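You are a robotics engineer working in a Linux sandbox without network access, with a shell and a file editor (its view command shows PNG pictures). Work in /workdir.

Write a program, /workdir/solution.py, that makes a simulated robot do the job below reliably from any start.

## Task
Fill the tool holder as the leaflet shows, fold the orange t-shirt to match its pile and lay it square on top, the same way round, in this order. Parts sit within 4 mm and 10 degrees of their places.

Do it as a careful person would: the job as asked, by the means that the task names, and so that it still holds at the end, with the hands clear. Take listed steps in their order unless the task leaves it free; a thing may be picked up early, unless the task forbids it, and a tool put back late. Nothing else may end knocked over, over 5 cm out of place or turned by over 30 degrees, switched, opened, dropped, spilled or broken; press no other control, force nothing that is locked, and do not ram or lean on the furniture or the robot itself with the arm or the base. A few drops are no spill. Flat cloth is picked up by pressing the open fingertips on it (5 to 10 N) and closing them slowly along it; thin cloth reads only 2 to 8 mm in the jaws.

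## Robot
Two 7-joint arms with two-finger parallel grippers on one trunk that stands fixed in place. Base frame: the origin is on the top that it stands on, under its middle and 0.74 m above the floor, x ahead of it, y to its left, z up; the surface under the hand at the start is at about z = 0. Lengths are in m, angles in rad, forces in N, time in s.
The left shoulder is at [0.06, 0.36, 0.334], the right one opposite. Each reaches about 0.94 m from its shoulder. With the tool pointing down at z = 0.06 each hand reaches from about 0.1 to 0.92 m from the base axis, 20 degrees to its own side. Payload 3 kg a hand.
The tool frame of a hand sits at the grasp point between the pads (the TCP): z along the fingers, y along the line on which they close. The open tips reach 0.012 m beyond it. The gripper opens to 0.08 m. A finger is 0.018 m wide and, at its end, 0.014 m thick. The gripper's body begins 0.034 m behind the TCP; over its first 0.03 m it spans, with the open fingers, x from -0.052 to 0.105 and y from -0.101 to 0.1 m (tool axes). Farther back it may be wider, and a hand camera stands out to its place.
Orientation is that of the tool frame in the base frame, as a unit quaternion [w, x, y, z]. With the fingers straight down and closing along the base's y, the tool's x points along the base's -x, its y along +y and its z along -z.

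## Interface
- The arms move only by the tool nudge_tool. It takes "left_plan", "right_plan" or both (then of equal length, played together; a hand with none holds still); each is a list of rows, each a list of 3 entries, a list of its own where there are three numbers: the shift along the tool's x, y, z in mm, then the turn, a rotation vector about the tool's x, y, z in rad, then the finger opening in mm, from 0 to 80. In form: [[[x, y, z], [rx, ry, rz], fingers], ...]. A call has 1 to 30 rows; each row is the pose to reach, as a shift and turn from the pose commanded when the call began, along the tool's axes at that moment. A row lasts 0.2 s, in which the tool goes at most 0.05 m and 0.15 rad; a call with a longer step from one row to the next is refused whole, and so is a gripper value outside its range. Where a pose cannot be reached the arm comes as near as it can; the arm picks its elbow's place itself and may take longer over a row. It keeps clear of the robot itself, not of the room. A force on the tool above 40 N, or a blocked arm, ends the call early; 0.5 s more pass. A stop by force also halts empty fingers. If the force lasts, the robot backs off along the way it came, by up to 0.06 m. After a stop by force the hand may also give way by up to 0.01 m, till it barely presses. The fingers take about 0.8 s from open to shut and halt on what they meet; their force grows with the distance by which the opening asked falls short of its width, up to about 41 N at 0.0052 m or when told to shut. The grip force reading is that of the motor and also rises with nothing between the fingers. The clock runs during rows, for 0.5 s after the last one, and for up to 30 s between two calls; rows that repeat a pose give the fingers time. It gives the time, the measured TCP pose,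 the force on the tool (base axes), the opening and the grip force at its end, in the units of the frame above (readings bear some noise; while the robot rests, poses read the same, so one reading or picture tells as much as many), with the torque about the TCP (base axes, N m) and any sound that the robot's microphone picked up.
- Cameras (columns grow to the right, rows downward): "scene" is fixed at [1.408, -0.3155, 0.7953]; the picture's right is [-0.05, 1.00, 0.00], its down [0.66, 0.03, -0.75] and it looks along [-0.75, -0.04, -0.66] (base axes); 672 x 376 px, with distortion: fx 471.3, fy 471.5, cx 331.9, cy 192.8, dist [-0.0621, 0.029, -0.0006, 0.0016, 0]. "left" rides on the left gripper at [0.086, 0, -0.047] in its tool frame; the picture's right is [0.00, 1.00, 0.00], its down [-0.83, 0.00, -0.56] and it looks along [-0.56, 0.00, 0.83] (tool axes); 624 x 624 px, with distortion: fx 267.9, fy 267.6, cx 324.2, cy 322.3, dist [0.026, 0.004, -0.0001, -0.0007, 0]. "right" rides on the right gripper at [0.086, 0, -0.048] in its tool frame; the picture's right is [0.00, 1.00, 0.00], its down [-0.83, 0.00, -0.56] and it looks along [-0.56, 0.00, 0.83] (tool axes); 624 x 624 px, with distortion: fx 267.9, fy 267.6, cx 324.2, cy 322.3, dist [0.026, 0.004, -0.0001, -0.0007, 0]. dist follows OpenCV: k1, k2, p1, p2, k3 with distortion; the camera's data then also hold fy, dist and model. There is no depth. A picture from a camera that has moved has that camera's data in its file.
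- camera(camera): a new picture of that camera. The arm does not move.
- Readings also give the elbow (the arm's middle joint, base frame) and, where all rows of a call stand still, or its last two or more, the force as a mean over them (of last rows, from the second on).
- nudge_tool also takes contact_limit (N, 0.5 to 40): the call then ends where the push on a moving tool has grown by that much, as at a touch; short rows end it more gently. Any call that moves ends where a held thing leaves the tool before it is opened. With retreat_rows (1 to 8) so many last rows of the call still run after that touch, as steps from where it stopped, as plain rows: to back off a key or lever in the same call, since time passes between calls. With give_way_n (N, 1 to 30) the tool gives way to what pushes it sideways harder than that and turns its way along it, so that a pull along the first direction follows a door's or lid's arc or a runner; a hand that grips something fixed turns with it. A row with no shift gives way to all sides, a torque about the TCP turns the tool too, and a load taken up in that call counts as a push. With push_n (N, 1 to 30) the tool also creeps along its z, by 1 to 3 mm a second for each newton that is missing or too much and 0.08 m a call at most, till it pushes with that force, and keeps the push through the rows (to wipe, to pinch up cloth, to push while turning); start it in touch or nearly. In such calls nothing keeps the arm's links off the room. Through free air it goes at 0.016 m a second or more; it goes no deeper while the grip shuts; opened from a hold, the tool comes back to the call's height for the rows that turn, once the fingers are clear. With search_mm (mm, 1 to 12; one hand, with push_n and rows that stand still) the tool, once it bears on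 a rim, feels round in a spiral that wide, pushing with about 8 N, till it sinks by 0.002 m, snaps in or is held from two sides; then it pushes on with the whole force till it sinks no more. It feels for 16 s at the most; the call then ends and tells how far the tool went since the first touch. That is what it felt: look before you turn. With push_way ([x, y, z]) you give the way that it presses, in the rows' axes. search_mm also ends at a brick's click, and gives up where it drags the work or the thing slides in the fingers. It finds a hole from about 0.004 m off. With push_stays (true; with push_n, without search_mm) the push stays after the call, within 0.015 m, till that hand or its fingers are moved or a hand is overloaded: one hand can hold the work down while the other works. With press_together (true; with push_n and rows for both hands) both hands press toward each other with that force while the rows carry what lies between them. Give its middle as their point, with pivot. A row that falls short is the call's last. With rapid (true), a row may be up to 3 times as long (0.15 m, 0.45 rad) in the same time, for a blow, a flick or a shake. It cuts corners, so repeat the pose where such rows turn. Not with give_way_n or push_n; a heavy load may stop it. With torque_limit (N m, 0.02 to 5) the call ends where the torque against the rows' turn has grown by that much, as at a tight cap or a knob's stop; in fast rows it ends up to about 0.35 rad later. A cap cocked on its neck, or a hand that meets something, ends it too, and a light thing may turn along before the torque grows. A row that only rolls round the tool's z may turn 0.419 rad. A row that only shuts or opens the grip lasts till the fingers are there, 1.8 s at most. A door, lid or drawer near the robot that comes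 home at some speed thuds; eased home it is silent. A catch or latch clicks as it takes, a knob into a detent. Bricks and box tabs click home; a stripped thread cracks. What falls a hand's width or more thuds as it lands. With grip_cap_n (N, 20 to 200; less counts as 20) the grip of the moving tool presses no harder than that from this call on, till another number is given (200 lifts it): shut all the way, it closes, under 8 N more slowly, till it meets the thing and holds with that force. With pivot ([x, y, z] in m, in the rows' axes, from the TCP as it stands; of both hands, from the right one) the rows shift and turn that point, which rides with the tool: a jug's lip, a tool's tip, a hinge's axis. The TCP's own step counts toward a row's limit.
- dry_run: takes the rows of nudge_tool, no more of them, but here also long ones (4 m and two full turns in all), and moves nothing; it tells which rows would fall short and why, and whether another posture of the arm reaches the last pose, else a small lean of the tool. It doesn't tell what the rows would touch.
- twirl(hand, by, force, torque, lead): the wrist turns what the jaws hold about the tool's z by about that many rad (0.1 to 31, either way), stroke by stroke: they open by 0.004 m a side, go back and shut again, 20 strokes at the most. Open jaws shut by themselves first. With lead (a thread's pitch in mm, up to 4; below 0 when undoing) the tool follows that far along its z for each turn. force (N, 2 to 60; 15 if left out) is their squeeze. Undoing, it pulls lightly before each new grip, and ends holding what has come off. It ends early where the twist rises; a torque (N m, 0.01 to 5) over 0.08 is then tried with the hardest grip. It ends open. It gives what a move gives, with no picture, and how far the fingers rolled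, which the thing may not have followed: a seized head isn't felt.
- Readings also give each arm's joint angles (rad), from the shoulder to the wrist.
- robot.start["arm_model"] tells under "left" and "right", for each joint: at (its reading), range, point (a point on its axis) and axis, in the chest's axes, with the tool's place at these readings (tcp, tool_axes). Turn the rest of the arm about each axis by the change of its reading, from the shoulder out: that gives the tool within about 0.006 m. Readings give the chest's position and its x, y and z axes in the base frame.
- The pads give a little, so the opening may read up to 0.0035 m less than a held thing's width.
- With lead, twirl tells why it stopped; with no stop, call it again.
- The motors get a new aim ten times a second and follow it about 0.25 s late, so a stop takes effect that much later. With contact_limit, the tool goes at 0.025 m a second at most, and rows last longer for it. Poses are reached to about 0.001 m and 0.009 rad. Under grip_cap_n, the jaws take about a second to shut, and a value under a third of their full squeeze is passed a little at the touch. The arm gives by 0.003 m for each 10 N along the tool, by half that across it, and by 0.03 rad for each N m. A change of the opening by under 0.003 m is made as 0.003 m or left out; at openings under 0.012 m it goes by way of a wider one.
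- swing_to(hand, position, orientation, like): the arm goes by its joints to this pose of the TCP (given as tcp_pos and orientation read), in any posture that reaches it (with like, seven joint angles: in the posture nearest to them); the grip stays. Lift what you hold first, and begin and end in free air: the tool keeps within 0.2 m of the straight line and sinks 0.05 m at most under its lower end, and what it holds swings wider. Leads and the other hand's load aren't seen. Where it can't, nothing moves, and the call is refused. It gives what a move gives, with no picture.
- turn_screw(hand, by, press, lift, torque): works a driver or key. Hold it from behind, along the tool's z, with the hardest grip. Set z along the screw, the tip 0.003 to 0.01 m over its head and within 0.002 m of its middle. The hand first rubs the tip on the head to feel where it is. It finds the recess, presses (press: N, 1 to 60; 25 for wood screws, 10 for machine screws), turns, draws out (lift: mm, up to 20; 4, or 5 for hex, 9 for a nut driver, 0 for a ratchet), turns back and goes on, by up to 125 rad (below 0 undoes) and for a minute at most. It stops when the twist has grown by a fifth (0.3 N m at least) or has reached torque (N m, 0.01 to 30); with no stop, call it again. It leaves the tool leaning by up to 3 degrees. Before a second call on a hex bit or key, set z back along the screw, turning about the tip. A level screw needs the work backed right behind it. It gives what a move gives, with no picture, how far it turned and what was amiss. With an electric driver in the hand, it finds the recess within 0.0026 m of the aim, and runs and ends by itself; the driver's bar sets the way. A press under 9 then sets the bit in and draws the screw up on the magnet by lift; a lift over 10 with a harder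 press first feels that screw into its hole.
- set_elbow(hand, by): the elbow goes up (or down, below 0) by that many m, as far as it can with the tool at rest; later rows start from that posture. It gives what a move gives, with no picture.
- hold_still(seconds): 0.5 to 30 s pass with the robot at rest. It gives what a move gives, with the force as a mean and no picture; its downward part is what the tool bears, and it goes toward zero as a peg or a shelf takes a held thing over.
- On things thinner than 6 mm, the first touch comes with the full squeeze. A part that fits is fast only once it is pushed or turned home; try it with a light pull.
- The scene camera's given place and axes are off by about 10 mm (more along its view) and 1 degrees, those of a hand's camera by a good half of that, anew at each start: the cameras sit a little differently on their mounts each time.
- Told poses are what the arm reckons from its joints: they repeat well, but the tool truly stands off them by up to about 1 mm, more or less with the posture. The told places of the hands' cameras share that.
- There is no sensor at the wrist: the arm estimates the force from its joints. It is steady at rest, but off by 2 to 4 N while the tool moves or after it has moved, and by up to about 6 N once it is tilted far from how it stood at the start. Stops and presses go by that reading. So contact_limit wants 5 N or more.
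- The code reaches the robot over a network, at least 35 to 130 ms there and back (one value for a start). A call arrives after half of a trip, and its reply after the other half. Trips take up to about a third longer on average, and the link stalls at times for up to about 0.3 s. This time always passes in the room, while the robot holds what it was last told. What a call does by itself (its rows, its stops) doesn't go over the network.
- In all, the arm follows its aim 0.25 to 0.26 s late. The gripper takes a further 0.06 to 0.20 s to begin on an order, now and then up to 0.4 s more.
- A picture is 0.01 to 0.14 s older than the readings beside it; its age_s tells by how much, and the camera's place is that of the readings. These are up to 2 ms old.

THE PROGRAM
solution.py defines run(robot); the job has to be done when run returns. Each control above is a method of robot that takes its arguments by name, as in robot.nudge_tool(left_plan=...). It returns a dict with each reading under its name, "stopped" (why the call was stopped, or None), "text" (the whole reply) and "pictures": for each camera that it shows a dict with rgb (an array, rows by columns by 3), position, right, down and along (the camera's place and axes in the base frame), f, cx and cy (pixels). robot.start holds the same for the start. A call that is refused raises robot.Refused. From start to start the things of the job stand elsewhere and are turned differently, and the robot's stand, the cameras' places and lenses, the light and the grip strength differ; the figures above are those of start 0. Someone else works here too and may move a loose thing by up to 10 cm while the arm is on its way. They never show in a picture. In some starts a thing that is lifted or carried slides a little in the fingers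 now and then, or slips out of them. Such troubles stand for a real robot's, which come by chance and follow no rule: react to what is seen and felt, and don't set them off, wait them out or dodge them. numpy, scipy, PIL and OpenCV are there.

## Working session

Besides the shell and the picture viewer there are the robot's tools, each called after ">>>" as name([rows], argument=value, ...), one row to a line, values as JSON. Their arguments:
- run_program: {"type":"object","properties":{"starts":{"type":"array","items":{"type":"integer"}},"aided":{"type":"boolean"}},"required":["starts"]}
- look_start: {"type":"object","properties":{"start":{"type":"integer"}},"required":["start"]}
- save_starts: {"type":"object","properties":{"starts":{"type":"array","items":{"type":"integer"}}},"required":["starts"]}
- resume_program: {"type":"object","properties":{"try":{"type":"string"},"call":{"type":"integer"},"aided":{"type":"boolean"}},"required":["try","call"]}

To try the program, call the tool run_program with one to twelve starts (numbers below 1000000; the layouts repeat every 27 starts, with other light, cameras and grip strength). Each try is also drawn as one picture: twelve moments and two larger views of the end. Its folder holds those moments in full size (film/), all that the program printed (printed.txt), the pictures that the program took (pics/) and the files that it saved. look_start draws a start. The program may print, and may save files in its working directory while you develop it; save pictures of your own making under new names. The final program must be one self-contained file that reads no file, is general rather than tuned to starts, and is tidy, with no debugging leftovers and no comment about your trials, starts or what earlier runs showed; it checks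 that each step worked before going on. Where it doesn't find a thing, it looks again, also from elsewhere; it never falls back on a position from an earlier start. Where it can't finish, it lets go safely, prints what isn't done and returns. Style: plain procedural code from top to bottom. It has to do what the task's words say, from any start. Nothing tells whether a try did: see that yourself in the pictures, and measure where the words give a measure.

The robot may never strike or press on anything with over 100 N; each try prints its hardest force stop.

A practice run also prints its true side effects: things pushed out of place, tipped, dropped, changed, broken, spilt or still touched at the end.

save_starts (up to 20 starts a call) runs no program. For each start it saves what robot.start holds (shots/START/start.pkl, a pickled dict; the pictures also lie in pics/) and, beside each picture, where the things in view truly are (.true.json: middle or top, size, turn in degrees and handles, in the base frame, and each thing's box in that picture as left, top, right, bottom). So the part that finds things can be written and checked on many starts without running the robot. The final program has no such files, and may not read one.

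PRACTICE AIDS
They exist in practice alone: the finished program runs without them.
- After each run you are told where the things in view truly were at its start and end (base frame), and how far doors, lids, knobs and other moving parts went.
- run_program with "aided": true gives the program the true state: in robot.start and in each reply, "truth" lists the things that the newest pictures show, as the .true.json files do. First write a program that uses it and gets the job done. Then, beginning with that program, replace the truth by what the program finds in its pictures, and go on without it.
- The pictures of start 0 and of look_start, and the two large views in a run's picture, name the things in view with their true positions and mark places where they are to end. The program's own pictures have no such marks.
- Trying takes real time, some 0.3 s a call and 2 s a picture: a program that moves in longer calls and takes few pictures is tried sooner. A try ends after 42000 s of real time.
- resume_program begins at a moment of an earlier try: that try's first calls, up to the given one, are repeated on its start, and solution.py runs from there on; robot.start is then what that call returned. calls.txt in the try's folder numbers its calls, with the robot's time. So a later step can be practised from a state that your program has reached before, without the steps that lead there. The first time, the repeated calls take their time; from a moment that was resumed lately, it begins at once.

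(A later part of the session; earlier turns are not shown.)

```bash
cd /workdir; ls runs | tail -15; cat runs/099_start146/log.txt | cut -c1-220 | head -150; cat runs/099_start146/printed.txt
```

```text
096_start119
097_start126
098_start80
099_start130
099_start131
099_start134
099_start135
099_start136
099_start139
099_start141
099_start144
099_start146
099_start150
099_start152
099_start153
1 3.0 move:211 | l [0.4496, 0.2999, 0.2996] F[0.0, -1.6, 0.1] w0.08
2 4.8 find_holder:462>travel:259>swing:226 | r [0.6798, -0.4199, 0.2498] F[1.6, 1.1, 1.2] w0.08
3 5.6 find_holder:462>travel:259>move:211 | r [0.6798, -0.4199, 0.2498] F[1.6, 1.2, 1.1] w0.08
4 PHOTO 0 find_holder None
5 9.9 find_holder:469>travel:259>swing:226 | r [0.7105, -0.4955, 0.1599] F[-0.3, 2.2, 1.3] w0.08
6 10.7 find_holder:469>travel:259>move:211 | r [0.7092, -0.4964, 0.1599] F[1.2, 1.5, 0.5] w0.08
7 PHOTO 1 find_holder None
8 14.1 find_holder:469>travel:259>swing:226 | r [0.7099, -0.4962, 0.1595] F[0.1, 0.0, -0.9] w0.08
9 15.0 find_holder:469>travel:259>move:211 | r [0.71, -0.4964, 0.1608] F[2.0, 1.1, 0.9] w0.08
10 PHOTO 2 find_holder None
11 18.4 find_holder:469>travel:259>swing:226 | r [0.7101, -0.4962, 0.1599] F[-0.3, 1.7, 0.2] w0.08
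12 19.2 find_holder:469>travel:259>move:211 | r [0.7102, -0.4961, 0.16] F[1.8, 0.5, 0.9] w0.08
13 PHOTO 3 find_holder None
14 20.9 seat_tool:929>look_round:899>set_fingers:215 | r [0.7102, -0.4961, 0.16] F[1.8, 0.5, 0.9] w0.08
15 23.4 seat_tool:929>look_round:901>travel:259>swing:226 | r [0.6985, -0.4578, 0.2056] F[3.9, 0.2, -1.4] w0.08
16 25.9 seat_tool:929>look_round:901>travel:259>swing:226 | r [0.6795, -0.4199, 0.2498] F[1.2, -1.4, -0.4] w0.08
17 26.7 seat_tool:929>look_round:901>travel:259>move:211 | r [0.6801, -0.4202, 0.2495] F[1.9, 0.9, 1.7] w0.08
18 PHOTO 4 look_round white crayon
19 38.9 seat_tool:934>try_seating:914>pick_up:774>travel:259>swing:226 | r [0.708, -0.307, 0.1302] F[0.9, 0.2, 2.1] w0.08
20 41.9 seat_tool:934>try_seating:914>pick_up:774>travel:259>swing:226 | r [0.7425, -0.2607, 0.0755] F[0.9, 0.0, 1.3] w0.08
21 42.7 seat_tool:934>try_seating:914>pick_up:774>travel:259>move:211 | r [0.7426, -0.2597, 0.0753] F[1.9, 0.7, 1.0] w0.08
22 43.9 seat_tool:934>try_seating:914>pick_up:776>set_fingers:215 | r [0.7425, -0.2597, 0.0751] F[1.4, 0.4, 2.1] w0.0301
23 PHOTO 5 pick_up white crayon
24 45.4 seat_tool:934>try_seating:914>pick_up:781>move:211 | r [0.7443, -0.2601, 0.0609] F[2.1, 1.2, 0.5] w0.0301
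25 47.8 seat_tool:934>try_seating:914>pick_up:782>move:211 | r [0.7444, -0.2596, 0.0159] F[1.5, -0.3, 2.0] w0.0301
26 48.6 seat_tool:934>try_seating:914>pick_up:782>settle:754>move:211 | r [0.7442, -0.2591, 0.015] F[1.7, -0.2, 0.0] w0.0301
27 49.5 seat_tool:934>try_seating:914>pick_up:782>settle:754>move:211 | r [0.745, -0.2595, 0.0155] F[2.6, -0.2, -0.3] w0.0301
28 50.7 seat_tool:934>try_seating:914>pick_up:783>set_fingers:215 | r [0.7453, -0.2601, 0.0158] F[2.0, 0.1, 0.5] w0.0183
29 51.7 seat_tool:934>try_seating:914>pick_up:785>move:211 | r [0.7438, -0.2594, 0.0452] F[1.9, 0.3, 0.1] w0.0183
30 53.9 seat_tool:934>try_seating:917>insert:825>carry:795>travel:259>rise:220>move:211 | r [0.7438, -0.2591, 0.2102] F[2.3, 0.8, -1.6] w0.0183
31 56.4 seat_tool:934>try_seating:917>insert:825>carry:795>travel:259>swing:226 | r [0.7445, -0.4184, 0.1413] F[1.0, 1.5, -0.9] w0.0183
32 58.9 seat_tool:934>try_seating:917>insert:825>carry:795>travel:259>swing:226 | r [0.741, -0.5755, 0.2098] F[3.6, 2.3, -2.6] w0.0183
33 60.1 seat_tool:934>try_seating:917>insert:825>carry:795>travel:259>move:211 | r [0.7401, -0.5758, 0.1365] F[3.3, 1.1, -1.0] w0.0183
34 61.0 seat_tool:934>try_seating:917>insert:825>carry:795>settle:754>move:211 | r [0.74, -0.5759, 0.1361] F[3.7, 1.5, -1.0] w0.0183
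35 61.8 seat_tool:934>try_seating:917>insert:825>carry:795>settle:754>move:211 | r [0.7415, -0.5764, 0.1363] F[3.1, 0.8, -0.8] w0.0183
36 62.6 seat_tool:934>try_seating:917>insert:825>carry:795>settle:754>move:211 | r [0.7405, -0.5759, 0.1361] F[1.4, 1.6, -0.8] w0.0183
37 65.2 seat_tool:934>try_seating:917>insert:829>lower_into_hole:802>move:211 | r [0.7404, -0.5758, 0.0907] F[2.8, 0.5, 0.3] w0.0183
38 66.5 seat_tool:934>try_seating:920>let_go:766>set_fingers:215 | r [0.7404, -0.5758, 0.0906] F[2.8, 0.5, 0.5] w0.0232
39 67.5 seat_tool:934>try_seating:920>let_go:767>set_fingers:215 | r [0.7404, -0.5758, 0.0905] F[2.7, 0.5, 0.5] w0.0304
40 68.7 seat_tool:934>try_seating:920>let_go:768>rise:220>move:211 | r [0.7408, -0.5755, 0.1612] F[1.5, 1.8, -1.5] w0.0304
41 70.1 seat_tool:939>look_round:899>set_fingers:215 | r [0.7407, -0.5757, 0.1609] F[1.9, 2.4, -1.7] w0.08
42 72.4 seat_tool:939>look_round:901>travel:259>swing:226 | r [0.68, -0.42, 0.2493] F[1.1, 1.6, -0.2] w0.08
43 73.2 seat_tool:939>look_round:901>travel:259>move:211 | r [0.6799, -0.4198, 0.2501] F[2.7, 1.6, 1.7] w0.08
44 PHOTO 6 look_round white crayon
45 81.0 seat_tool:934>try_seating:914>pick_up:774>travel:259>swing:226 | r [0.6729, -0.3506, 0.1587] F[2.2, -1.3, 1.8] w0.08
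46 83.9 seat_tool:934>try_seating:914>pick_up:774>travel:259>swing:226 | r [0.6484, -0.2826, 0.0746] F[1.5, -0.5, -1.2] w0.08
47 84.7 seat_tool:934>try_seating:914>pick_up:774>travel:259>move:211 | r [0.6482, -0.2826, 0.076] F[2.3, 0.6, 0.5] w0.08
48 85.9 seat_tool:934>try_seating:914>pick_up:776>set_fingers:215 | r [0.6482, -0.2825, 0.0761] F[2.5, 1.1, -0.2] w0.0307
49 PHOTO 7 pick_up black crayon
50 87.3 seat_tool:934>try_seating:914>pick_up:781>move:211 | r [0.6509, -0.2822, 0.061] F[2.1, -0.1, 2.6] w0.0307
51 89.7 seat_tool:934>try_seating:914>pick_up:782>move:211 | r [0.6511, -0.2811, 0.0153] F[1.1, 2.5, 2.4] w0.0307
52 90.6 seat_tool:934>try_seating:914>pick_up:782>settle:754>move:211 | r [0.651, -0.282, 0.0154] F[1.7, 0.3, 1.4] w0.0307
53 91.6 seat_tool:934>try_seating:914>pick_up:783>set_fingers:215 | r [0.6511, -0.282, 0.0155] F[1.8, 0.2, 1.4] w0.0183
54 92.6 seat_tool:934>try_seating:914>pick_up:785>move:211 | r [0.6515, -0.2818, 0.0455] F[2.5, -1.1, 0.4] w0.0183
55 94.6 seat_tool:934>try_seating:917>insert:825>carry:795>travel:259>rise:220>move:211 | r [0.6516, -0.2823, 0.18] F[0.7, 1.4, 1.3] w0.0183
56 97.1 seat_tool:934>try_seating:917>insert:825>carry:795>travel:259>swing:226 | r [0.6738, -0.4233, 0.1509] F[0.3, 0.1, 0.7] w0.0183
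57 99.6 seat_tool:934>try_seating:917>insert:825>carry:795>travel:259>swing:226 | r [0.7073, -0.5438, 0.1799] F[2.8, 1.2, -1.3] w0.0183
58 100.6 seat_tool:934>try_seating:917>insert:825>carry:795>travel:259>move:211 | r [0.707, -0.542, 0.1442] F[4.2, 1.8, 1.7] w0.0183
59 101.5 seat_tool:934>try_seating:917>insert:825>carry:795>settle:754>move:211 | r [0.7064, -0.5433, 0.1436] F[2.4, 1.9, -0.6] w0.0183
60 102.8 seat_tool:934>try_seating:917>insert:829>lower_into_hole:802>move:211 | r [0.7068, -0.5432, 0.1359] F[0.1, 2.7, 0.8] w0.0183
      touch stopped in row 3 (right hand): the force on the tool changed by as much as was asked; the commanded pose now lies on the row's line, as far along as the tool go
61 103.8 seat_tool:934>try_seating:917>insert:829>lower_into_hole:802>move:211 | r [0.7071, -0.5432, 0.1357] F[1.2, 1.5, 0.5] w0.0183
      touch stopped in row 2 (right hand): the force on the tool changed by as much as was asked; the commanded pose now lies on the row's line, as far along as the tool go
62 112.0 seat_tool:934>try_seating:917>insert:829>lower_into_hole:804 | r [0.7071, -0.5413, 0.0943] F[1.6, 0.9, 0.4] w0.0183
      STOP stopped in row 3 (right hand): it sank and bears again, or is held from two sides; the commanded pose is now the measured one
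      text ['the right tool went since the first touch: [0.0004, 0.0018, -0.0415]']
63 113.0 seat_tool:934>try_seating:920>let_go:766>set_fingers:215 | r [0.7071, -0.5413, 0.0942] F[2.0, 1.3, 0.0] w0.0232
64 114.1 seat_tool:934>try_seating:920>let_go:767>set_fingers:215 | r [0.7071, -0.5413, 0.0942] F[2.0, 1.3, 0.0] w0.0304
65 115.3 seat_tool:934>try_seating:920>let_go:768>rise:220>move:211 | r [0.7068, -0.5411, 0.1637] F[0.6, 1.5, -1.3] w0.0304
66 116.7 seat_tool:939>look_round:899>set_fingers:215 | r [0.7069, -0.5411, 0.164] F[2.5, 1.6, 0.1] w0.08
67 119.2 seat_tool:939>look_round:901>travel:259>swing:226 | r [0.6798, -0.42, 0.2496] F[-0.3, -0.1, -1.3] w0.08
68 120.0 seat_tool:939>look_round:901>travel:259>move:211 | r [0.6799, -0.42, 0.2494] F[-0.5, 0.9, 1.3] w0.08
69 PHOTO 8 look_round black crayon
70 125.5 seat_tool:934>try_seating:914>pick_up:774>travel:259>swing:226 | r [0.7407, -0.2716, 0.1319] F[0.7, -1.1, 2.0] w0.08
71 128.6 seat_tool:934>try_seating:914>pick_up:774>travel:259>swing:226 | r [0.8005, -0.2718, 0.0739] F[1.2, 0.7, 1.6] w0.08
72 129.4 seat_tool:934>try_seating:914>pick_up:774>travel:259>move:211 | r [0.8007, -0.2721, 0.0758] F[0.0, -1.4, 0.4] w0.08
73 130.6 seat_tool:934>try_seating:914>pick_up:776>set_fingers:215 | r [0.8006, -0.2717, 0.0756] F[1.9, -0.1, 1.1] w0.0409
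74 PHOTO 9 pick_up plumb bob
75 132.0 seat_tool:934>try_seating:914>pick_up:781>move:211 | r [0.8008, -0.2733, 0.0604] F[0.7, -1.5, 0.3] w0.0409
76 134.4 seat_tool:934>try_seating:914>pick_up:782>move:211 | r [0.8011, -0.2732, 0.0151] F[2.7, 0.2, 2.6] w0.0409
77 135.4 seat_tool:934>try_seating:914>pick_up:782>settle:754>move:211 | r [0.8011, -0.2734, 0.0147] F[0.3, 3.2, 1.3] w0.0409
78 136.2 seat_tool:934>try_seating:914>pick_up:782>settle:754>move:211 | r [0.801, -0.2734, 0.0153] F[0.1, 0.8, 1.3] w0.0409
79 137.1 seat_tool:934>try_seating:914>pick_up:782>settle:754>move:211 | r [0.801, -0.2733, 0.014] F[0.6, -0.3, 1.5] w0.0409
80 138.1 seat_tool:934>try_seating:914>pick_up:783>set_fingers:215 | r [0.8011, -0.2733, 0.0141] F[1.4, 0.2, 2.3] w0.0285
81 139.3 seat_tool:934>try_seating:914>pick_up:785>move:211 | r [0.8017, -0.2729, 0.045] F[-0.2, 0.7, -1.2] w0.0285
82 141.3 seat_tool:934>try_seating:917>insert:825>carry:795>travel:259>rise:220>move:211 | r [0.8013, -0.2716, 0.1806] F[2.3, -0.5, 1.2] w0.0
      STOP stopped in row 5 (right hand): the held thing left the tool; the commanded pose is now the measured one
      text ['heard: thud']
83 142.5 seat_tool:934>try_seating:920>let_go:766>set_fingers:215 | r [0.8013, -0.2718, 0.1805] F[2.1, -1.0, 1.9] w0.004
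      text ['heard: thud, thud']
84 143.9 seat_tool:934>try_seating:920>let_go:767>set_fingers:215 | r [0.8013, -0.2718, 0.1805] F[2.2, -1.0, 1.9] w0.0409
85 145.1 seat_tool:934>try_seating:920>let_go:768>rise:220>move:211 | r [0.8015, -0.2715, 0.2502] F[0.9, -0.5, -2.3] w0.0409
86 146.4 seat_tool:939>look_round:899>set_fingers:215 | r [0.8015, -0.2713, 0.2506] F[2.2, 0.2, -0.7] w0.08
87 149.6 seat_tool:939>look_round:901>travel:259>swing:226 | r [0.7498, -0.2573, 0.2271] F[3.1, 2.1, 1.5] w0.08
88 152.8 seat_tool:939>look_round:901>travel:259>swing:226 | r [0.68, -0.4203, 0.2499] F[1.9, -0.1, 0.1] w0.08
89 153.6 seat_tool:939>look_round:901>travel:259>move:211 | r [0.6801, -0.4202, 0.2499] F[2.0, -0.1, 0.1] w0.08
90 PHOTO 10 look_round plumb bob
91 157.3 seat_tool:939>look_round:901>travel:259>swing:226 | r [0.6198, -0.2008, 0.2499] F[0.0, -1.0, 0.3] w0.08
92 158.1 seat_tool:939>look_round:901>travel:259>move:211 | r [0.62, -0.1999, 0.2498] F[-0.5, -0.4, -0.3] w0.08
93 PHOTO 11 look_round plumb bob
94 163.2 seat_tool:939>look_round:901>travel:259>swing:226 | r [0.6903, -0.339, 0.2518] F[0.4, -0.7, -0.8] w0.08
95 166.0 seat_tool:939>look_round:901>travel:259>swing:226 | r [0.72, -0.4997, 0.2503] F[2.3, 1.9, 1.8] w0.08
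96 166.8 seat_tool:939>look_round:901>travel:259>move:211 | r [0.72, -0.4994, 0.2499] F[2.4, 1.9, 1.7] w0.08
97 PHOTO 12 look_round plumb bob
98 170.2 seat_tool:939>look_round:901>travel:259>swing:226 | r [0.6999, -0.2996, 0.2504] F[-0.5, -2.4, 0.6] w0.08
99 171.1 seat_tool:939>look_round:901>travel:259>move:211 | r [0.7003, -0.2998, 0.2501] F[0.1, 0.4, 1.1] w0.08
100 PHOTO 13 look_round plumb bob
101 175.3 seat_tool:939>look_round:901>travel:259>swing:226 | r [0.5, -0.3499, 0.2498] F[2.7, 1.6, 1.1] w0.08
102 176.2 seat_tool:939>look_round:901>travel:259>move:211 | r [0.5002, -0.3498, 0.2497] F[2.3, -0.2, 2.9] w0.08
103 PHOTO 14 look_round plumb bob
Stopped: the plumb bob was not found. Not done: plumb bob, chalk flask, chalk reel, pocket tape, folding the shirt, laying it on the pile.
```

```bash
cd /workdir; wc -l src/*.py; cat src/a_motion.py src/d_tools.py
```

```text
  259 src/a_motion.py
  104 src/b_camera.py
  296 src/c_find.py
  283 src/d_tools.py
  130 src/e_cloth.py
  339 src/f_shirt.py
   41 src/z_run.py
 1452 total
"""Fills the tool holder as the leaflet shows, then folds the t-shirt and lays it on its pile."""
import re
import time
from functools import cache
from itertools import product

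import cv2
import numpy as np
from scipy.ndimage import gaussian_filter1d, map_coordinates
from scipy.optimize import least_squares, minimize
from scipy.spatial import ConvexHull
from scipy.spatial.transform import Rotation

UP = np.array([0.0, 0.0, 1.0])
HANDS = ('left', 'right')
NOW = {}     # the newest readings
GRIP = {}    # the opening last asked of each hand, in mm
KNOWN = {}   # what has been measured so far
PLACES = {}  # where each tool was last seen, as (foot, axes)
DONE = []    # the steps that are done and checked


# ---------------------------------------------------------------- geometry

def turn(axis, degrees):
    return Rotation.from_rotvec(np.radians(degrees) * np.asarray(axis, float) / np.linalg.norm(axis)).as_matrix()


def heading(direction):
    return np.degrees(np.arctan2(direction[1], direction[0]))


def down(yaw, lean=0.0):
    """Tool axes with the fingers down and the camera looking toward yaw; lean swings the fingers that way."""
    return turn(UP, yaw) @ turn([0, 1, 0], -lean) @ np.diag([-1.0, 1.0, -1.0])


def angle_between(axes, other):
    return np.degrees(Rotation.from_matrix(axes.T @ other).magnitude())


def ramp(x, zero, one):
    return np.clip((x - zero) / (one - zero), 0, 1)


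def grid(xs, ys):
    return np.dstack(np.meshgrid(xs, ys))


def at_height(points, z):
    return np.concatenate([points[..., :2], np.full(points.shape[:-1] + (1,), z)], -1)


def ring(radius, z, corners=20):
    w = np.arange(corners) * 2 * np.pi / corners
    return np.c_[radius * np.cos(w), radius * np.sin(w), np.full(corners, z)]


# ---------------------------------------------------------------- the arms' shape and joints

def hand_boxes(opening):
    """Fingers, palm, camera, mounts and flange as (low corner, high corner) in the tool frame."""
    y = opening / 2000
    finger = np.array([[[-0.009, y, -0.009], [0.009, y + 0.014, 0.012]],
                       [[-0.01, y + 0.002, -0.02], [0.01, y + 0.02, -0.009]],
                       [[-0.011, y + 0.004, -0.036], [0.011, y + 0.027, -0.02]]])
    body = [[[-0.021, -0.102, -0.16], [0.021, 0.102, -0.034]], [[0.07, -0.015, -0.087], [0.11, 0.015, -0.036]],
            [[0.02, -0.008, -0.1], [0.08, 0.008, -0.07]], [[-0.052, -0.021, -0.11], [-0.02, 0.021, -0.042]],
            [[-0.046, -0.046, -0.24], [0.046, 0.046, -0.108]]]
    return np.concatenate([finger, np.sort(finger * [1, -1, 1], 1), body])


def box_corners(box):
    return np.array(np.meshgrid(*box.T)).reshape(3, -1).T


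def hand_room(places, axes, opening, cloud):
    """For each pose, the gap between the hand and a cloud of points; below 0 where they overlap."""
    cloud = cloud[np.linalg.norm(cloud - places.mean(0), axis=1) < 0.27 + np.ptp(places, axis=0).max()]
    local = ((cloud - places[:, None]) @ axes).astype(np.float32).transpose(2, 0, 1)
    gaps = [np.max([np.maximum(a - x, x - b) for x, a, b in zip(local, low, high)], 0).min(1, initial=1)
            for low, high in hand_boxes(opening).astype(np.float32)]
    return np.min(gaps, 0)


def lowest_point(axes, opening):
    """How far the hand reaches below its grasp point."""
    return -min((box_corners(box) @ axes[2]).min() for box in hand_boxes(opening))


def shoulder_of(hand):
    """The spot on the bench under an arm's shoulder."""
    return at_height(np.array(KNOWN['arms'][hand]['point'][0]), 0)


def chain(hand, q):
    """Tool places, tool axes, joint points and joint axes for a stack of postures."""
    model = KNOWN['arms'][hand]
    axes, shift = np.tile(np.eye(3), (len(q), 1, 1)), np.tile(NOW['chest position'], (len(q), 1))
    points, hinges = [], []
    for point, hinge, change in zip(np.array(model['point']), np.array(model['axis']), (q - model['at']).T):
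        points.append(axes @ point + shift)
        hinges.append(axes @ hinge)
        axes = axes @ Rotation.from_rotvec(change[:, None] * hinge / np.linalg.norm(hinge)).as_matrix()
        shift = points[-1] - axes @ point
    return axes @ model['tcp'] + shift, axes @ np.transpose(model['tool_axes']), np.stack(points, 1), np.stack(hinges, 1)


def arm_room(hand, q, cloud):
    """For each posture, the gap between the elbow, forearm or wrist and a cloud of points or the bench."""
    tips, tool, points, hinges = chain(hand, q)
    elbow, wrist, side = points[:, 3], points[:, 5], hinges[:, 5] * 0.06
    balls = np.stack([elbow, (2 * elbow + wrist) / 3, (elbow + 2 * wrist) / 3, wrist + side, wrist - side,
                      tips - 0.21 * tool[:, :, 2]], 1)
    squares = (balls ** 2).sum(2)[..., None] - 2 * balls @ cloud.T + (cloud ** 2).sum(1)
    return np.minimum(np.sqrt(abs(squares.min((1, 2)))), balls[..., 2].min(1)) - 0.065


def joint_range(hand):
    low, high = np.array(KNOWN['arms'][hand]['range']).T
    low[3] = 0.45  # a straighter elbow gains no reach
    return low, high


def strain(hand, q):
    low, high = joint_range(hand)
    near_stops = np.maximum(0.4 - np.minimum(q - low, high - q), 0)
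    return 10 * (near_stops ** 2).sum(-1) + 0.15 * q[..., 2] ** 2 + 0.02 * q[..., 4] ** 2


def solve(hand, places, axes, q, easing=45):
    """Postures that reach the poses, found from the postures q, and by how much they miss."""
    low, high = joint_range(hand)
    for k in range(easing + 15):
        tips, tool, points, hinges = chain(hand, q)
        miss = np.c_[places - tips, 0.3 * Rotation.from_matrix(axes @ tool.transpose(0, 2, 1)).as_rotvec()]
        rates = np.concatenate([np.cross(hinges, tips[:, None] - points), 0.3 * hinges], 2)
        free = np.clip(np.minimum(q - low, high - q) / 0.15, 0.02, 1)
        ease = 4 * free * (k < easing) * np.stack([strain(hand, q - d) - strain(hand, q + d) for d in np.eye(7) / 100], 1)
        weighted = rates * free[..., None]
        rest = miss[..., None] - rates.transpose(0, 2, 1) @ ease[..., None]
        step = ease + (weighted @ np.linalg.solve(rates.transpose(0, 2, 1) @ weighted + 2e-4 * np.eye(6), rest))[..., 0]
        q = np.clip(q + step / np.maximum(1, abs(step).max(1, keepdims=True) / 0.3), low + 0.02, high - 0.02)
    return q, np.linalg.norm(miss, axis=1)


def postures(hand, places, axes, cloud):
    """The easiest posture for each pose and its cost; a cost over 2 means that the pose is out of reach."""
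    model = KNOWN['arms'][hand]
    wrists = places - 0.21 * axes[:, :, 2] - model['point'][0]
    bearings = model['axis'][0][2] * np.arctan2(wrists[:, 1], wrists[:, 0])
    seeds = np.array([[-0.7 * swivel, 0.6, swivel, 1.7, -0.6 * swivel, 0.9, roll]
                      for swivel in (0, -0.8, 0.8) for roll in (-0.8, -2.9, 1.3)])
    q = (seeds + bearings[:, None, None] * np.eye(7)[0]).reshape(-1, 7)
    q, miss = solve(hand, places.repeat(len(seeds), 0), axes.repeat(len(seeds), 0), q)
    cost = strain(hand, q) + 2000 * np.maximum(miss - 5e-4, 0) + 2.5 * ramp(arm_room(hand, q, cloud), 0.02, 0)
    cost = cost.reshape(len(places), -1)
    return q.reshape(len(places), -1, 7)[np.arange(len(places)), cost.argmin(1)], cost.min(1)


# ---------------------------------------------------------------- moving

def pose(hand):
    axes = Rotation.from_quat(np.roll(NOW[hand + '_orientation'], -1)).as_matrix()
    return np.array(NOW[hand + '_tcp_pos']), axes


def plans_for(paths):
    """Paths of (place, axes, opening) rows as the robot takes them."""
    plans = {}
    for hand, path in paths.items():
        origin, frame = pose(hand)
        plans[hand + '_plan'] = [[((place - origin) @ frame * 1000).tolist(), Rotation.from_matrix(frame.T @ axes).as_rotvec().tolist(),
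                                  min(float(opening), 80)] for place, axes, opening in path]
    return plans


def play(robot, paths, **options):
    """Runs paths of (place, axes, opening) rows, one for each hand. Tells whether they ran to their end."""
    for first in range(0, len(next(iter(paths.values()))), 30):
        parts = {hand: path[first:first + 30] for hand, path in paths.items()}
        NOW.update(robot.nudge_tool(**plans_for(parts), **options))
        GRIP.update({hand: min(part[-1][2], 80) for hand, part in parts.items()})
        if NOW['stopped'] or max(np.linalg.norm(pose(hand)[0] - part[-1][0]) for hand, part in parts.items()) > 0.015:
            return False
    return True


def rows_in_reach(robot, paths):
    """For each hand, how many rows of its path it can follow before it falls short."""
    reply = robot.dry_run(**plans_for(paths))
    firsts = {hand: re.search(r'row (\d+)', reply.get(hand + ' hand would fall short', '')) for hand in paths}
    return {hand: int(first[1]) - 1 if first else len(paths[hand]) for hand, first in firsts.items()}


def rows_through(ways, step):
    """Even rows from where the hands are through their (place, axes, opening) way points."""
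    paths = {hand: [(*pose(hand), GRIP[hand])] for hand in ways}
    for goals in zip(*ways.values()):
        legs = [(path[-1], goal) for path, goal in zip(paths.values(), goals)]
        count = 1 + int(max(max(np.linalg.norm(b[0] - a[0]) / step, angle_between(a[1], b[1]) / 7) for a, b in legs))
        for path, (a, b) in zip(paths.values(), legs):
            twist = Rotation.from_matrix(a[1].T @ b[1]).as_rotvec()
            path += [(a[0] + t * (b[0] - a[0]), a[1] @ Rotation.from_rotvec(t * twist).as_matrix(), b[2])
                     for t in np.arange(1, count + 1) / count]
    return {hand: path[1:] for hand, path in paths.items()}


def move(robot, hand, place, axes=None, opening=None, step=0.03, **options):
    goal = place, pose(hand)[1] if axes is None else axes, GRIP[hand] if opening is None else opening
    return play(robot, rows_through({hand: [goal]}, step), **options)


def set_fingers(robot, hand, opening):
    return play(robot, {hand: [(*pose(hand), opening)]})


def rise(robot, hand, z):
    place = pose(hand)[0]
    return place[2] > z - 0.005 or move(robot, hand, at_height(place, z))


def swing(robot, hand, q):
    """Goes straight through the joints' angles to a posture, in shorter swings if a long one is refused."""
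    start = np.array(NOW[hand + '_joint angles'])
    return swing_in_parts(robot, hand, start, q, 3)


def swing_in_parts(robot, hand, start, q, halvings):
    (place,), (axes,) = chain(hand, q[None])[:2]
    quaternion = np.roll(Rotation.from_matrix(axes).as_quat(), 1)
    if abs(q - start).max() < 2 or not halvings:
        try:
            NOW.update(robot.swing_to(hand=hand, position=place.tolist(), orientation=quaternion.tolist(), like=q.tolist()))
            return not NOW['stopped']
        except robot.Refused:
            if not halvings:
                return False
    middle = (start + q) / 2
    return swing_in_parts(robot, hand, start, middle, halvings - 1) and swing_in_parts(robot, hand, middle, q, halvings - 1)


def travel(robot, hand, place, axes, cloud, q=None, load=None):
    """Goes to a pose in free air, as low as the things in the cloud allow; load holds points of what is carried."""
    if q is None:
        q = postures(hand, place[None], axes[None], cloud)[0][0]
    origin, frame = pose(hand)
    load = np.zeros((1, 3)) if load is None else load
    for z in np.arange(0.06, 0.4, 0.03):
        ends = np.array([at_height(p, max(p[2], z)) for p in (origin, place)])
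        first, last = solve(hand, ends, np.array([frame, axes]), np.array([NOW[hand + '_joint angles'], q]), 5)[0]
        way = np.linspace(first, last, 25)
        places, turns = chain(hand, way)[:2]
        carried = (load @ turns.transpose(0, 2, 1) + places[:, None]).reshape(-1, 3)
        room = min(hand_room(places, turns, 80, cloud).min(), arm_room(hand, way, cloud).min(), carried[:, 2].min() - 0.01,
                   np.linalg.norm(carried[::7, None] - cloud, axis=2).min())
        if room > 0.018:
            break
    return rise(robot, hand, z) and swing(robot, hand, last) and move(robot, hand, place, axes)


# ---------------------------------------------------------------- seating the tools

def opening_for(name):
    return 2300 * SEATS[name][2] + 7


def grips(name, lying):
    """Ways to hold a tool: their costs, and the hand's places and axes in the tool's own frame.

    Those that cost 1 or more only serve to shift the tool on the bench.
    """
    if lying:
        spots = {'plumb bob': (0.069, 0.064, 0.04), 'chalk flask': (0.058, 0.035, 0.015)}.get(name, (0.076, 0.084, 0.05, 0.02))
        leans = (24, 18, 12) if name == 'plumb bob' else (18, 12, 6)
        ways = [((leans[0] - lean) / 40 + 0.1 * k, along, 0, down(180, lean)) for k, along in enumerate(spots[:2]) for lean in leans]
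        ways += [(1 - lean / 200 + abs(slant) / 50, along, 0, down(yaw + slant, lean))
                 for along in spots for yaw in (0, 180) for slant in (0, -15, 15) for lean in (0, -20, -40)]
    elif name == 'chalk flask':
        ways = [(abs(lean + 50) / 100, 0, 0.06, down(0, lean)) for lean in (-40, -50, -65)]
    elif name == 'chalk reel':
        ways = [(abs(lean) / 80 + (abs(slant) / 20) ** 2, 0, 0.029, down(yaw + slant, lean))
                for yaw in (0, 180) for slant in (0, -7, 7, -14, 14, -28, 28, -40, 40) for lean in (0, 10, -10, -20, -30, -45)]
    else:
        ways = [(abs(lean) / 80, 0, 0.029, down(0, lean)) for lean in (0, -10, -25, -40)]
    foot, axes = resting(name, np.zeros(3), lying, 0)
    places = [at_height(foot + along * axes[:, 2], max(z, lowest_point(hand, opening_for(name)) + 0.0012)) for _, along, z, hand in ways]
    return np.array([way[0] for way in ways]), (places - foot) @ axes, axes.T @ np.array([way[3] for way in ways])


def easiest(name, holds, foot, axes, spins, lifts=(0,), opening=None):
    """For each hold, the best way to have the hand on the tool at a pose that may be spun about the vertical and lifted.

    Gives the costs, the tool's poses and the arm's postures; a cost over 2 means that there is no way.
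    """
    cloud, count, opening = obstacles(name), len(holds[0]), opening_for(name) if opening is None else opening
    spun = np.array([turn(UP, spin) @ axes for spin in spins])
    places = foot + np.einsum('sij,hj->hsi', spun, holds[0]).reshape(-1, 3)
    hands = (spun @ holds[1][:, None]).reshape(-1, 3, 3)
    heights = np.r_[lifts, max(lifts) + np.array([0.015, 0.035, 0.06])]
    rooms = np.array([hand_room(places + z * UP, hands, opening, cloud) for z in heights])
    rooms = np.minimum.accumulate(rooms[::-1])[::-1][:len(lifts)]
    costs = np.interp(rooms, [-0.02, 0, 0.003, 0.008, 0.025], [12, 2, 0.6, 0.15, 0]) + 35 * np.array(lifts)[:, None]
    lift, cost, q = np.take(lifts, costs.argmin(0)), costs.min(0), np.zeros((len(places), 7))
    clear = cost < 2
    if clear.any():
        q[clear], effort = postures('right', (places + lift[:, None] * UP)[clear], hands[clear], cloud)
        cost[clear] += effort
    best = cost.reshape(count, -1).argmin(1)
    index = np.arange(count) * len(spins) + best
    return cost[index], [(foot + z * UP, frame) for z, frame in zip(lift[index], spun[best])], q[index]


def ways_to_seat(name, holds):
    floor = SEATS[name][3]
    return easiest(name, holds, *seat_of(name), [0] if name == 'chalk reel' else range(0, 360, 8),
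                   np.arange(0.001, min(0.026, BLOCK[2] - floor - 0.005), 0.002))


def ways_to_shift(name, holds, lying):
    """The best ways to put the tool down in easy reach, on the clearest spot before the holder."""
    yaw = KNOWN['holder'][2] + (not lying) * np.pi / 2
    spots = [resting(name, np.r_[on_holder([x, y, 0])[:2], yaw], lying, 0) for x in (0.15, 0.18) for y in np.arange(0.16, -0.1, -0.03)]
    cloud = obstacles(name)
    rooms = [np.linalg.norm((tool_points(name) @ axes.T + foot)[::5, None] - cloud, axis=2).min() for foot, axes in spots]
    return easiest(name, holds, *spots[np.minimum(rooms, 0.045).argmax()], (0, -15, 15) if lying or name == 'chalk reel' else range(0, 360, 15))


def plan_pick(name, tried):
    """The hold, the tool's pose and the arm's posture for picking a tool up, and whether it can then be seated; or None."""
    foot, axes = PLACES[name]
    lying = is_lying(axes)
    costs, *holds = grips(name, lying)
    picks, poses, q = easiest(name, holds, foot, axes, [0] if lying or name == 'chalk reel' else range(0, 360, 12))
    for direct in (True, False) if foot[2] < 0.02 else (False,):
        usable = np.flatnonzero((picks < 2) & ((costs < 1) | (not direct)))
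        if len(usable):
            some = [hold[usable] for hold in holds]
            puts = (ways_to_seat(name, some) if direct else ways_to_shift(name, some, lying))[0]
            puts += [0.3 * tried.count(k) * (1 + tried.count(k)) for k in usable]
            if puts.min() < 1.6:
                tried.append(usable[np.argmin(costs[usable] + picks[usable] + puts + 9 * (puts >= 1.6))])
                return (holds[0][tried[-1]], holds[1][tried[-1]]), poses[tried[-1]], q[tried[-1]], direct
    return None


def hand_on(hold, foot, axes):
    return foot + axes @ hold[0], axes @ hold[1]


def settle(robot, place, axes):
    """Moves the right hand to a pose and takes out what is left over."""
    for _ in range(3):
        if not move(robot, 'right', place, axes, step=0.015):
            return False
        if np.linalg.norm(pose('right')[0] - place) < 6e-4 and angle_between(pose('right')[1], axes) < 0.4:
            break
    return True


def holding(name):
    return abs(NOW['right_width'] - 2 * SEATS[name][2] + 0.002) < 0.008


def let_go(robot, name):
    set_fingers(robot, 'right', min(1000 * NOW['right_width'] + 5, opening_for(name)))
    set_fingers(robot, 'right', opening_for(name))
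    rise(robot, 'right', pose('right')[0][2] + 0.07)


def pick_up(robot, name, hold, foot, axes, q):
    """Takes a tool with about the hold planned. Gives the hold that it has, or None where it came up empty."""
    place, hand = hand_on(hold, foot, axes)
    if not travel(robot, 'right', place + 0.06 * UP, hand, obstacles(), q):
        return None
    set_fingers(robot, 'right', opening_for(name))
    seen = look_again(name, photo(robot), foot, axes) if foot[2] < 0.02 else (foot, axes)
    if seen is None:
        return None
    place, hand = hand_on(hold, *seen)
    move(robot, 'right', place + 0.045 * UP, hand)
    if move(robot, 'right', place + 0.001 * UP, hand, step=0.005, contact_limit=8) and settle(robot, place, hand):
        set_fingers(robot, 'right', 0)
        hold = (pose('right')[0] - seen[0]) @ seen[1], seen[1].T @ pose('right')[1]
        if holding(name) and move(robot, 'right', place + 0.03 * UP, step=0.015):
            return hold
    let_go(robot, name)
    return None


def carry(robot, name, hold, foot, axes, q):
    """Carries the held tool to a pose in free air."""
    place, hand = hand_on(hold, foot, axes)
    load = (tool_points(name) - hold[0]) @ hold[1]
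    return travel(robot, 'right', place, hand, obstacles(name), q, load) and settle(robot, place, hand) and holding(name)


def lower_into_hole(robot, place, hand, rim):
    """Lowers the held tool to a place and feels for the hole where the rim stops it; rim is the hand's height then."""
    for _ in range(2):
        if pose('right')[0][2] > place[2] + 0.002 + 0.1 * (rim - place[2]):
            move(robot, 'right', place, hand, step=0.005, contact_limit=6)
    if pose('right')[0][2] > rim - 0.0035:
        play(robot, {'right': [(*pose('right'), 0)] * 3}, push_n=6, push_way=(-UP @ hand).tolist(), search_mm=7)
    return pose('right')[0][2] < rim - 0.0035


def lower_reel(robot, hold, foot, axes):
    """Sets the reel's round end in, holds it against the pocket's end and sways the tail until that goes in too."""
    place, hand = hand_on(hold, at_height(foot, BLOCK[2] - 0.006) - 0.0005 * axes[:, 0], axes)
    if not lower_into_hole(robot, place, hand, place[2] + 0.006):
        return False
    start = foot + pose('right')[0] - hand_on(hold, foot, axes)[0] + 0.0005 * axes[:, 0]
    heights = np.linspace(start[2], min(start[2], foot[2] + 0.001), 18)
    sways = 2.2 * np.sin(np.arange(18) * np.pi / 4) * ramp(np.arange(18), 16, 8)
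    return play(robot, {'right': [(*hand_on(hold, at_height(start, z) + 0.0017 * axes[:, 0], turn(UP, sway) @ axes), 0)
                                  for z, sway in zip(heights, sways)]})


def insert(robot, name, hold):
    """Carries the held tool to its seat and lowers it. Tells whether it went in."""
    _, ((foot, axes),), (q,) = ways_to_seat(name, [np.array([part]) for part in hold])
    foot = at_height(foot, max(foot[2] - 0.005, SEATS[name][3] + 0.001))
    place, hand = hand_on(hold, foot, axes)
    if not carry(robot, name, hold, at_height(foot, BLOCK[2] + 0.01), axes, q):
        return False
    if name == 'chalk reel':
        return lower_reel(robot, hold, foot, axes)
    return lower_into_hole(robot, place, hand, place[2] + BLOCK[2] - foot[2])


def set_aside(robot, name, hold, lying):
    """Sets the held tool down on a clear spot of the bench, from where it is easier to take."""
    _, ((foot, axes),), (q,) = ways_to_shift(name, [np.array([part]) for part in hold], lying)
    rise(robot, 'right', pose('right')[0][2] + 0.02)
    carry(robot, name, hold, foot + 0.015 * UP, axes, q)
    if holding(name):
        move(robot, 'right', at_height(pose('right')[0], hand_on(hold, foot, axes)[0][2]), step=0.005, contact_limit=6)


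def touch(robot, name, point, leans):
    """Brings the shut fingertips down on a point until they feel something. Gives how far above the point that was."""
    hands = np.array([down(0, lean) for lean in leans])
    offsets = np.array([lowest_point(hand, 0) * UP for hand in hands])
    costs, poses, q = easiest(name, (offsets, hands), point, np.eye(3), range(0, 360, 15), opening=0)
    k = np.argmin(costs + np.abs(leans) / 100)
    place, hand = hand_on((offsets[k], hands[k]), *poses[k])
    set_fingers(robot, 'right', 0)
    if costs[k] > 4 or not travel(robot, 'right', place + 0.025 * UP, hand, obstacles(), q[k]):
        raise RuntimeError(f'the {name} is out of reach')
    move(robot, 'right', place - 0.008 * UP, hand, step=0.003, contact_limit=5)
    return pose('right')[0][2] - place[2]


def lies_flush(robot, name):
    """Feels with the fingertips whether a flat tool lies on its pocket's floor."""
    foot, axes = seat_of(name)
    height = touch(robot, name, foot + axes @ ([-0.045, 0, 0.032] if name == 'chalk reel' else [0, 0, 0.03]), [0, -20])
    rise(robot, 'right', pose('right')[0][2] + 0.06)
    return height < 0.0035


def drag_clear(robot, name):
    """Draws a tool that the fingers cannot get round a little way toward the free bench, by pressing on it."""
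    foot, axes = PLACES[name]
    points, cloud = tool_points(name) @ axes.T + foot, obstacles(name)
    if np.ptp(points[:, 2]) > 0.05:
        raise RuntimeError(f'there is no way to take the {name}')
    crest, cloud = points[points[:, 2] > points[:, 2].max() - 0.003], cloud[cloud[:, 2] < 0.06]
    middle, reaches = crest.mean(0), np.linalg.norm(crest - shoulder_of('right'), axis=1)
    top = at_height(middle + ramp(reaches.mean(), 0.85, 0.9) * 0.85 * (crest[reaches.argmin()] - middle), crest[:, 2].max())
    ways = ring(0.045, 0, 16)
    rooms = np.array([[np.linalg.norm((points[::3, None] + part * way - cloud)[..., :2], axis=2).min() for way in ways] for part in (0.4, 1)])
    costs = np.linalg.norm(top + ways - on_holder([0.16, 0.08, top[2]]), axis=1) - 4 * np.minimum(rooms, [[0.01], [0.025]]).sum(0)
    touch(robot, name, top, [0, -20, -40, -55])
    place, hand = pose('right')
    rows = rows_through({'right': [(place, hand, 0)] * 4 + [(place + ways[costs.argmin()], hand, 0)]}, 0.005)
    play(robot, rows, push_n=10, push_way=(-UP @ hand).tolist())
    rise(robot, 'right', pose('right')[0][2] + 0.06)


def straighten(robot, name):
    """Sets a tool that stands on its point upright in its hole, with two pinches crosswise."""
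    foot, axes = seat_of(name)
    hold = 0.074 * UP, down(0)
    for spins in ((45, 225), (135, 315)):
        _, (seat,), (q,) = easiest(name, [np.array([part]) for part in hold], foot, axes, spins)
        place, hand = hand_on(hold, *seat)
        if travel(robot, 'right', place + 0.06 * UP, hand, obstacles(), q):
            set_fingers(robot, 'right', opening_for(name) + 8)
            if move(robot, 'right', place, hand, step=0.005, contact_limit=8):
                play(robot, {'right': [(place, hand, 0), (place + 0.003 * UP, hand, 0), (place + 0.003 * UP, hand, 0), (place, hand, 0)]})
            let_go(robot, name)


def look_round(robot, name, inserted=False):
    """Looks for a tool, in its seat if it was put there, from one place after another; notes the loose ones too."""
    PLACES.pop(name, None)
    set_fingers(robot, 'right', 80)
    for x, y, yaw in LOOKOUTS:
        travel(robot, 'right', np.array([x, y, 0.25]), down(yaw), obstacles())
        picture = photo(robot)
        if inserted and shows_in_seat(name, picture):
            PLACES[name] = seat_of(name)
            DONE.append(name)
        spot_tools(picture)
        if name in PLACES:
            return
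    raise RuntimeError(f'the {name} was not found')


def try_seating(robot, name, hold, place, q, direct):
    """Picks a tool up as planned and puts it in its seat, or else aside. Tells whether it went in."""
    hold = pick_up(robot, name, hold, *place, q)
    if hold is None:
        return False
    inserted = direct and insert(robot, name, hold)
    if not inserted and holding(name):
        set_aside(robot, name, hold, is_lying(place[1]))
    let_go(robot, name)
    if inserted:
        PLACES[name] = seat_of(name)
    return inserted


def seat_tool(robot, name):
    tried = []
    if name not in PLACES:
        look_round(robot, name)
    for _ in range(10):
        plan = plan_pick(name, tried)
        if plan is None:
            drag_clear(robot, name)
        inserted = plan is not None and try_seating(robot, name, *plan)
        if inserted and name == 'plumb bob':
            straighten(robot, name)
        if inserted and name in FLAT and not lies_flush(robot, name):
            continue
        look_round(robot, name, inserted)
        if name in DONE:
            return
    raise RuntimeError(f'the {name} would not go into its seat')
```

View /workdir/start0/pics/000_scene.png

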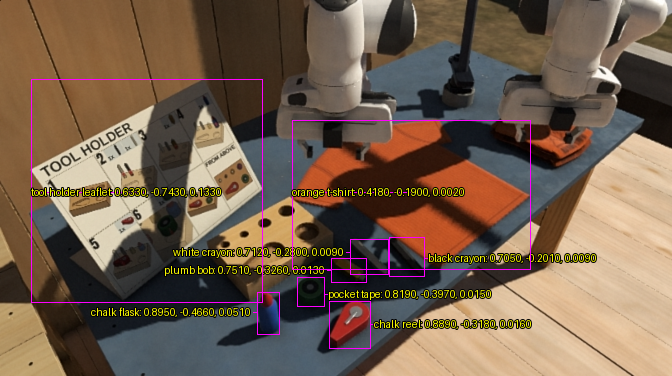

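```bash
cd /workdir; ls runs/099_start146 runs/099_start146/film; for r in $(ls runs | grep ^099_); do echo == $r; grep -E "left the tool|thud|REFUSED" runs/$r/log.txt | cut -c1-150; cat runs/$r/printed.txt | tail -2; done; cd tmp; python3 side.py 099_start130 099_start131 099_start134 099_start135
```

```text
runs/099_start146:
00_find_holder.pkl
01_find_holder.pkl
02_find_holder.pkl
03_find_holder.pkl
04_look_round.pkl
05_pick_up.pkl
06_look_round.pkl
07_pick_up.pkl
08_look_round.pkl
09_pick_up.pkl
10_look_round.pkl
11_look_round.pkl
12_look_round.pkl
13_look_round.pkl
14_look_round.pkl
calls.txt
film
film.png
log.txt
pics
printed.txt
solution.py

runs/099_start146/film:
00_0s.png
01_11s.png
02_39s.png
03_49s.png
04_62s.png
05_73s.png
06_92s.png
07_103s.png
08_119s.png
09_134s.png
10_163s.png
11_177s.png
== 099_start130
The holder is filled and the shirt lies folded on its pile.
== 099_start131
The holder is filled and the shirt lies folded on its pile.
== 099_start134
The holder is filled and the shirt lies folded on its pile.
== 099_start135
The holder is filled and the shirt lies folded on its pile.
== 099_start136
The holder is filled and the shirt lies folded on its pile.
== 099_start139
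      STOP stopped in row 2 (right hand): the held thing left the tool; the commanded pose is now the measured one
The holder is filled and the shirt lies folded on its pile.
== 099_start141
The holder is filled and the shirt lies folded on its pile.
== 099_start144
The holder is filled and the shirt lies folded on its pile.
== 099_start146
      STOP stopped in row 5 (right hand): the held thing left the tool; the commanded pose is now the measured one
      text ['heard: thud']
      text ['heard: thud, thud']
Stopped: the plumb bob was not found. Not done: plumb bob, chalk flask, chalk reel, pocket tape, folding the shirt, laying it on the pile.
== 099_start150
      STOP stopped in row 3 (right hand): the held thing left the tool; the commanded pose is now the measured one
The holder is filled and the shirt lies folded on its pile.
== 099_start152
The holder is filled and the shirt lies folded on its pile.
== 099_start153
      STOP stopped in row 6 (right hand): the held thing left the tool; the commanded pose is now the measured one
      text ['heard: thud']
102 REFUSED swing_to seat_tool:934>try_seating:919>set_aside:836>carry:795>travel:259>swing:226 it found no way there; nothing moved
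167 REFUSED swing_to seat_tool:934>try_seating:917>insert:825>carry:795>travel:259>swing:226 it found no way there; nothing moved
      STOP stopped in row 2 (right hand): the held thing left the tool; the commanded pose is now the measured one
The holder is filled and the shirt lies folded on its pile.
```

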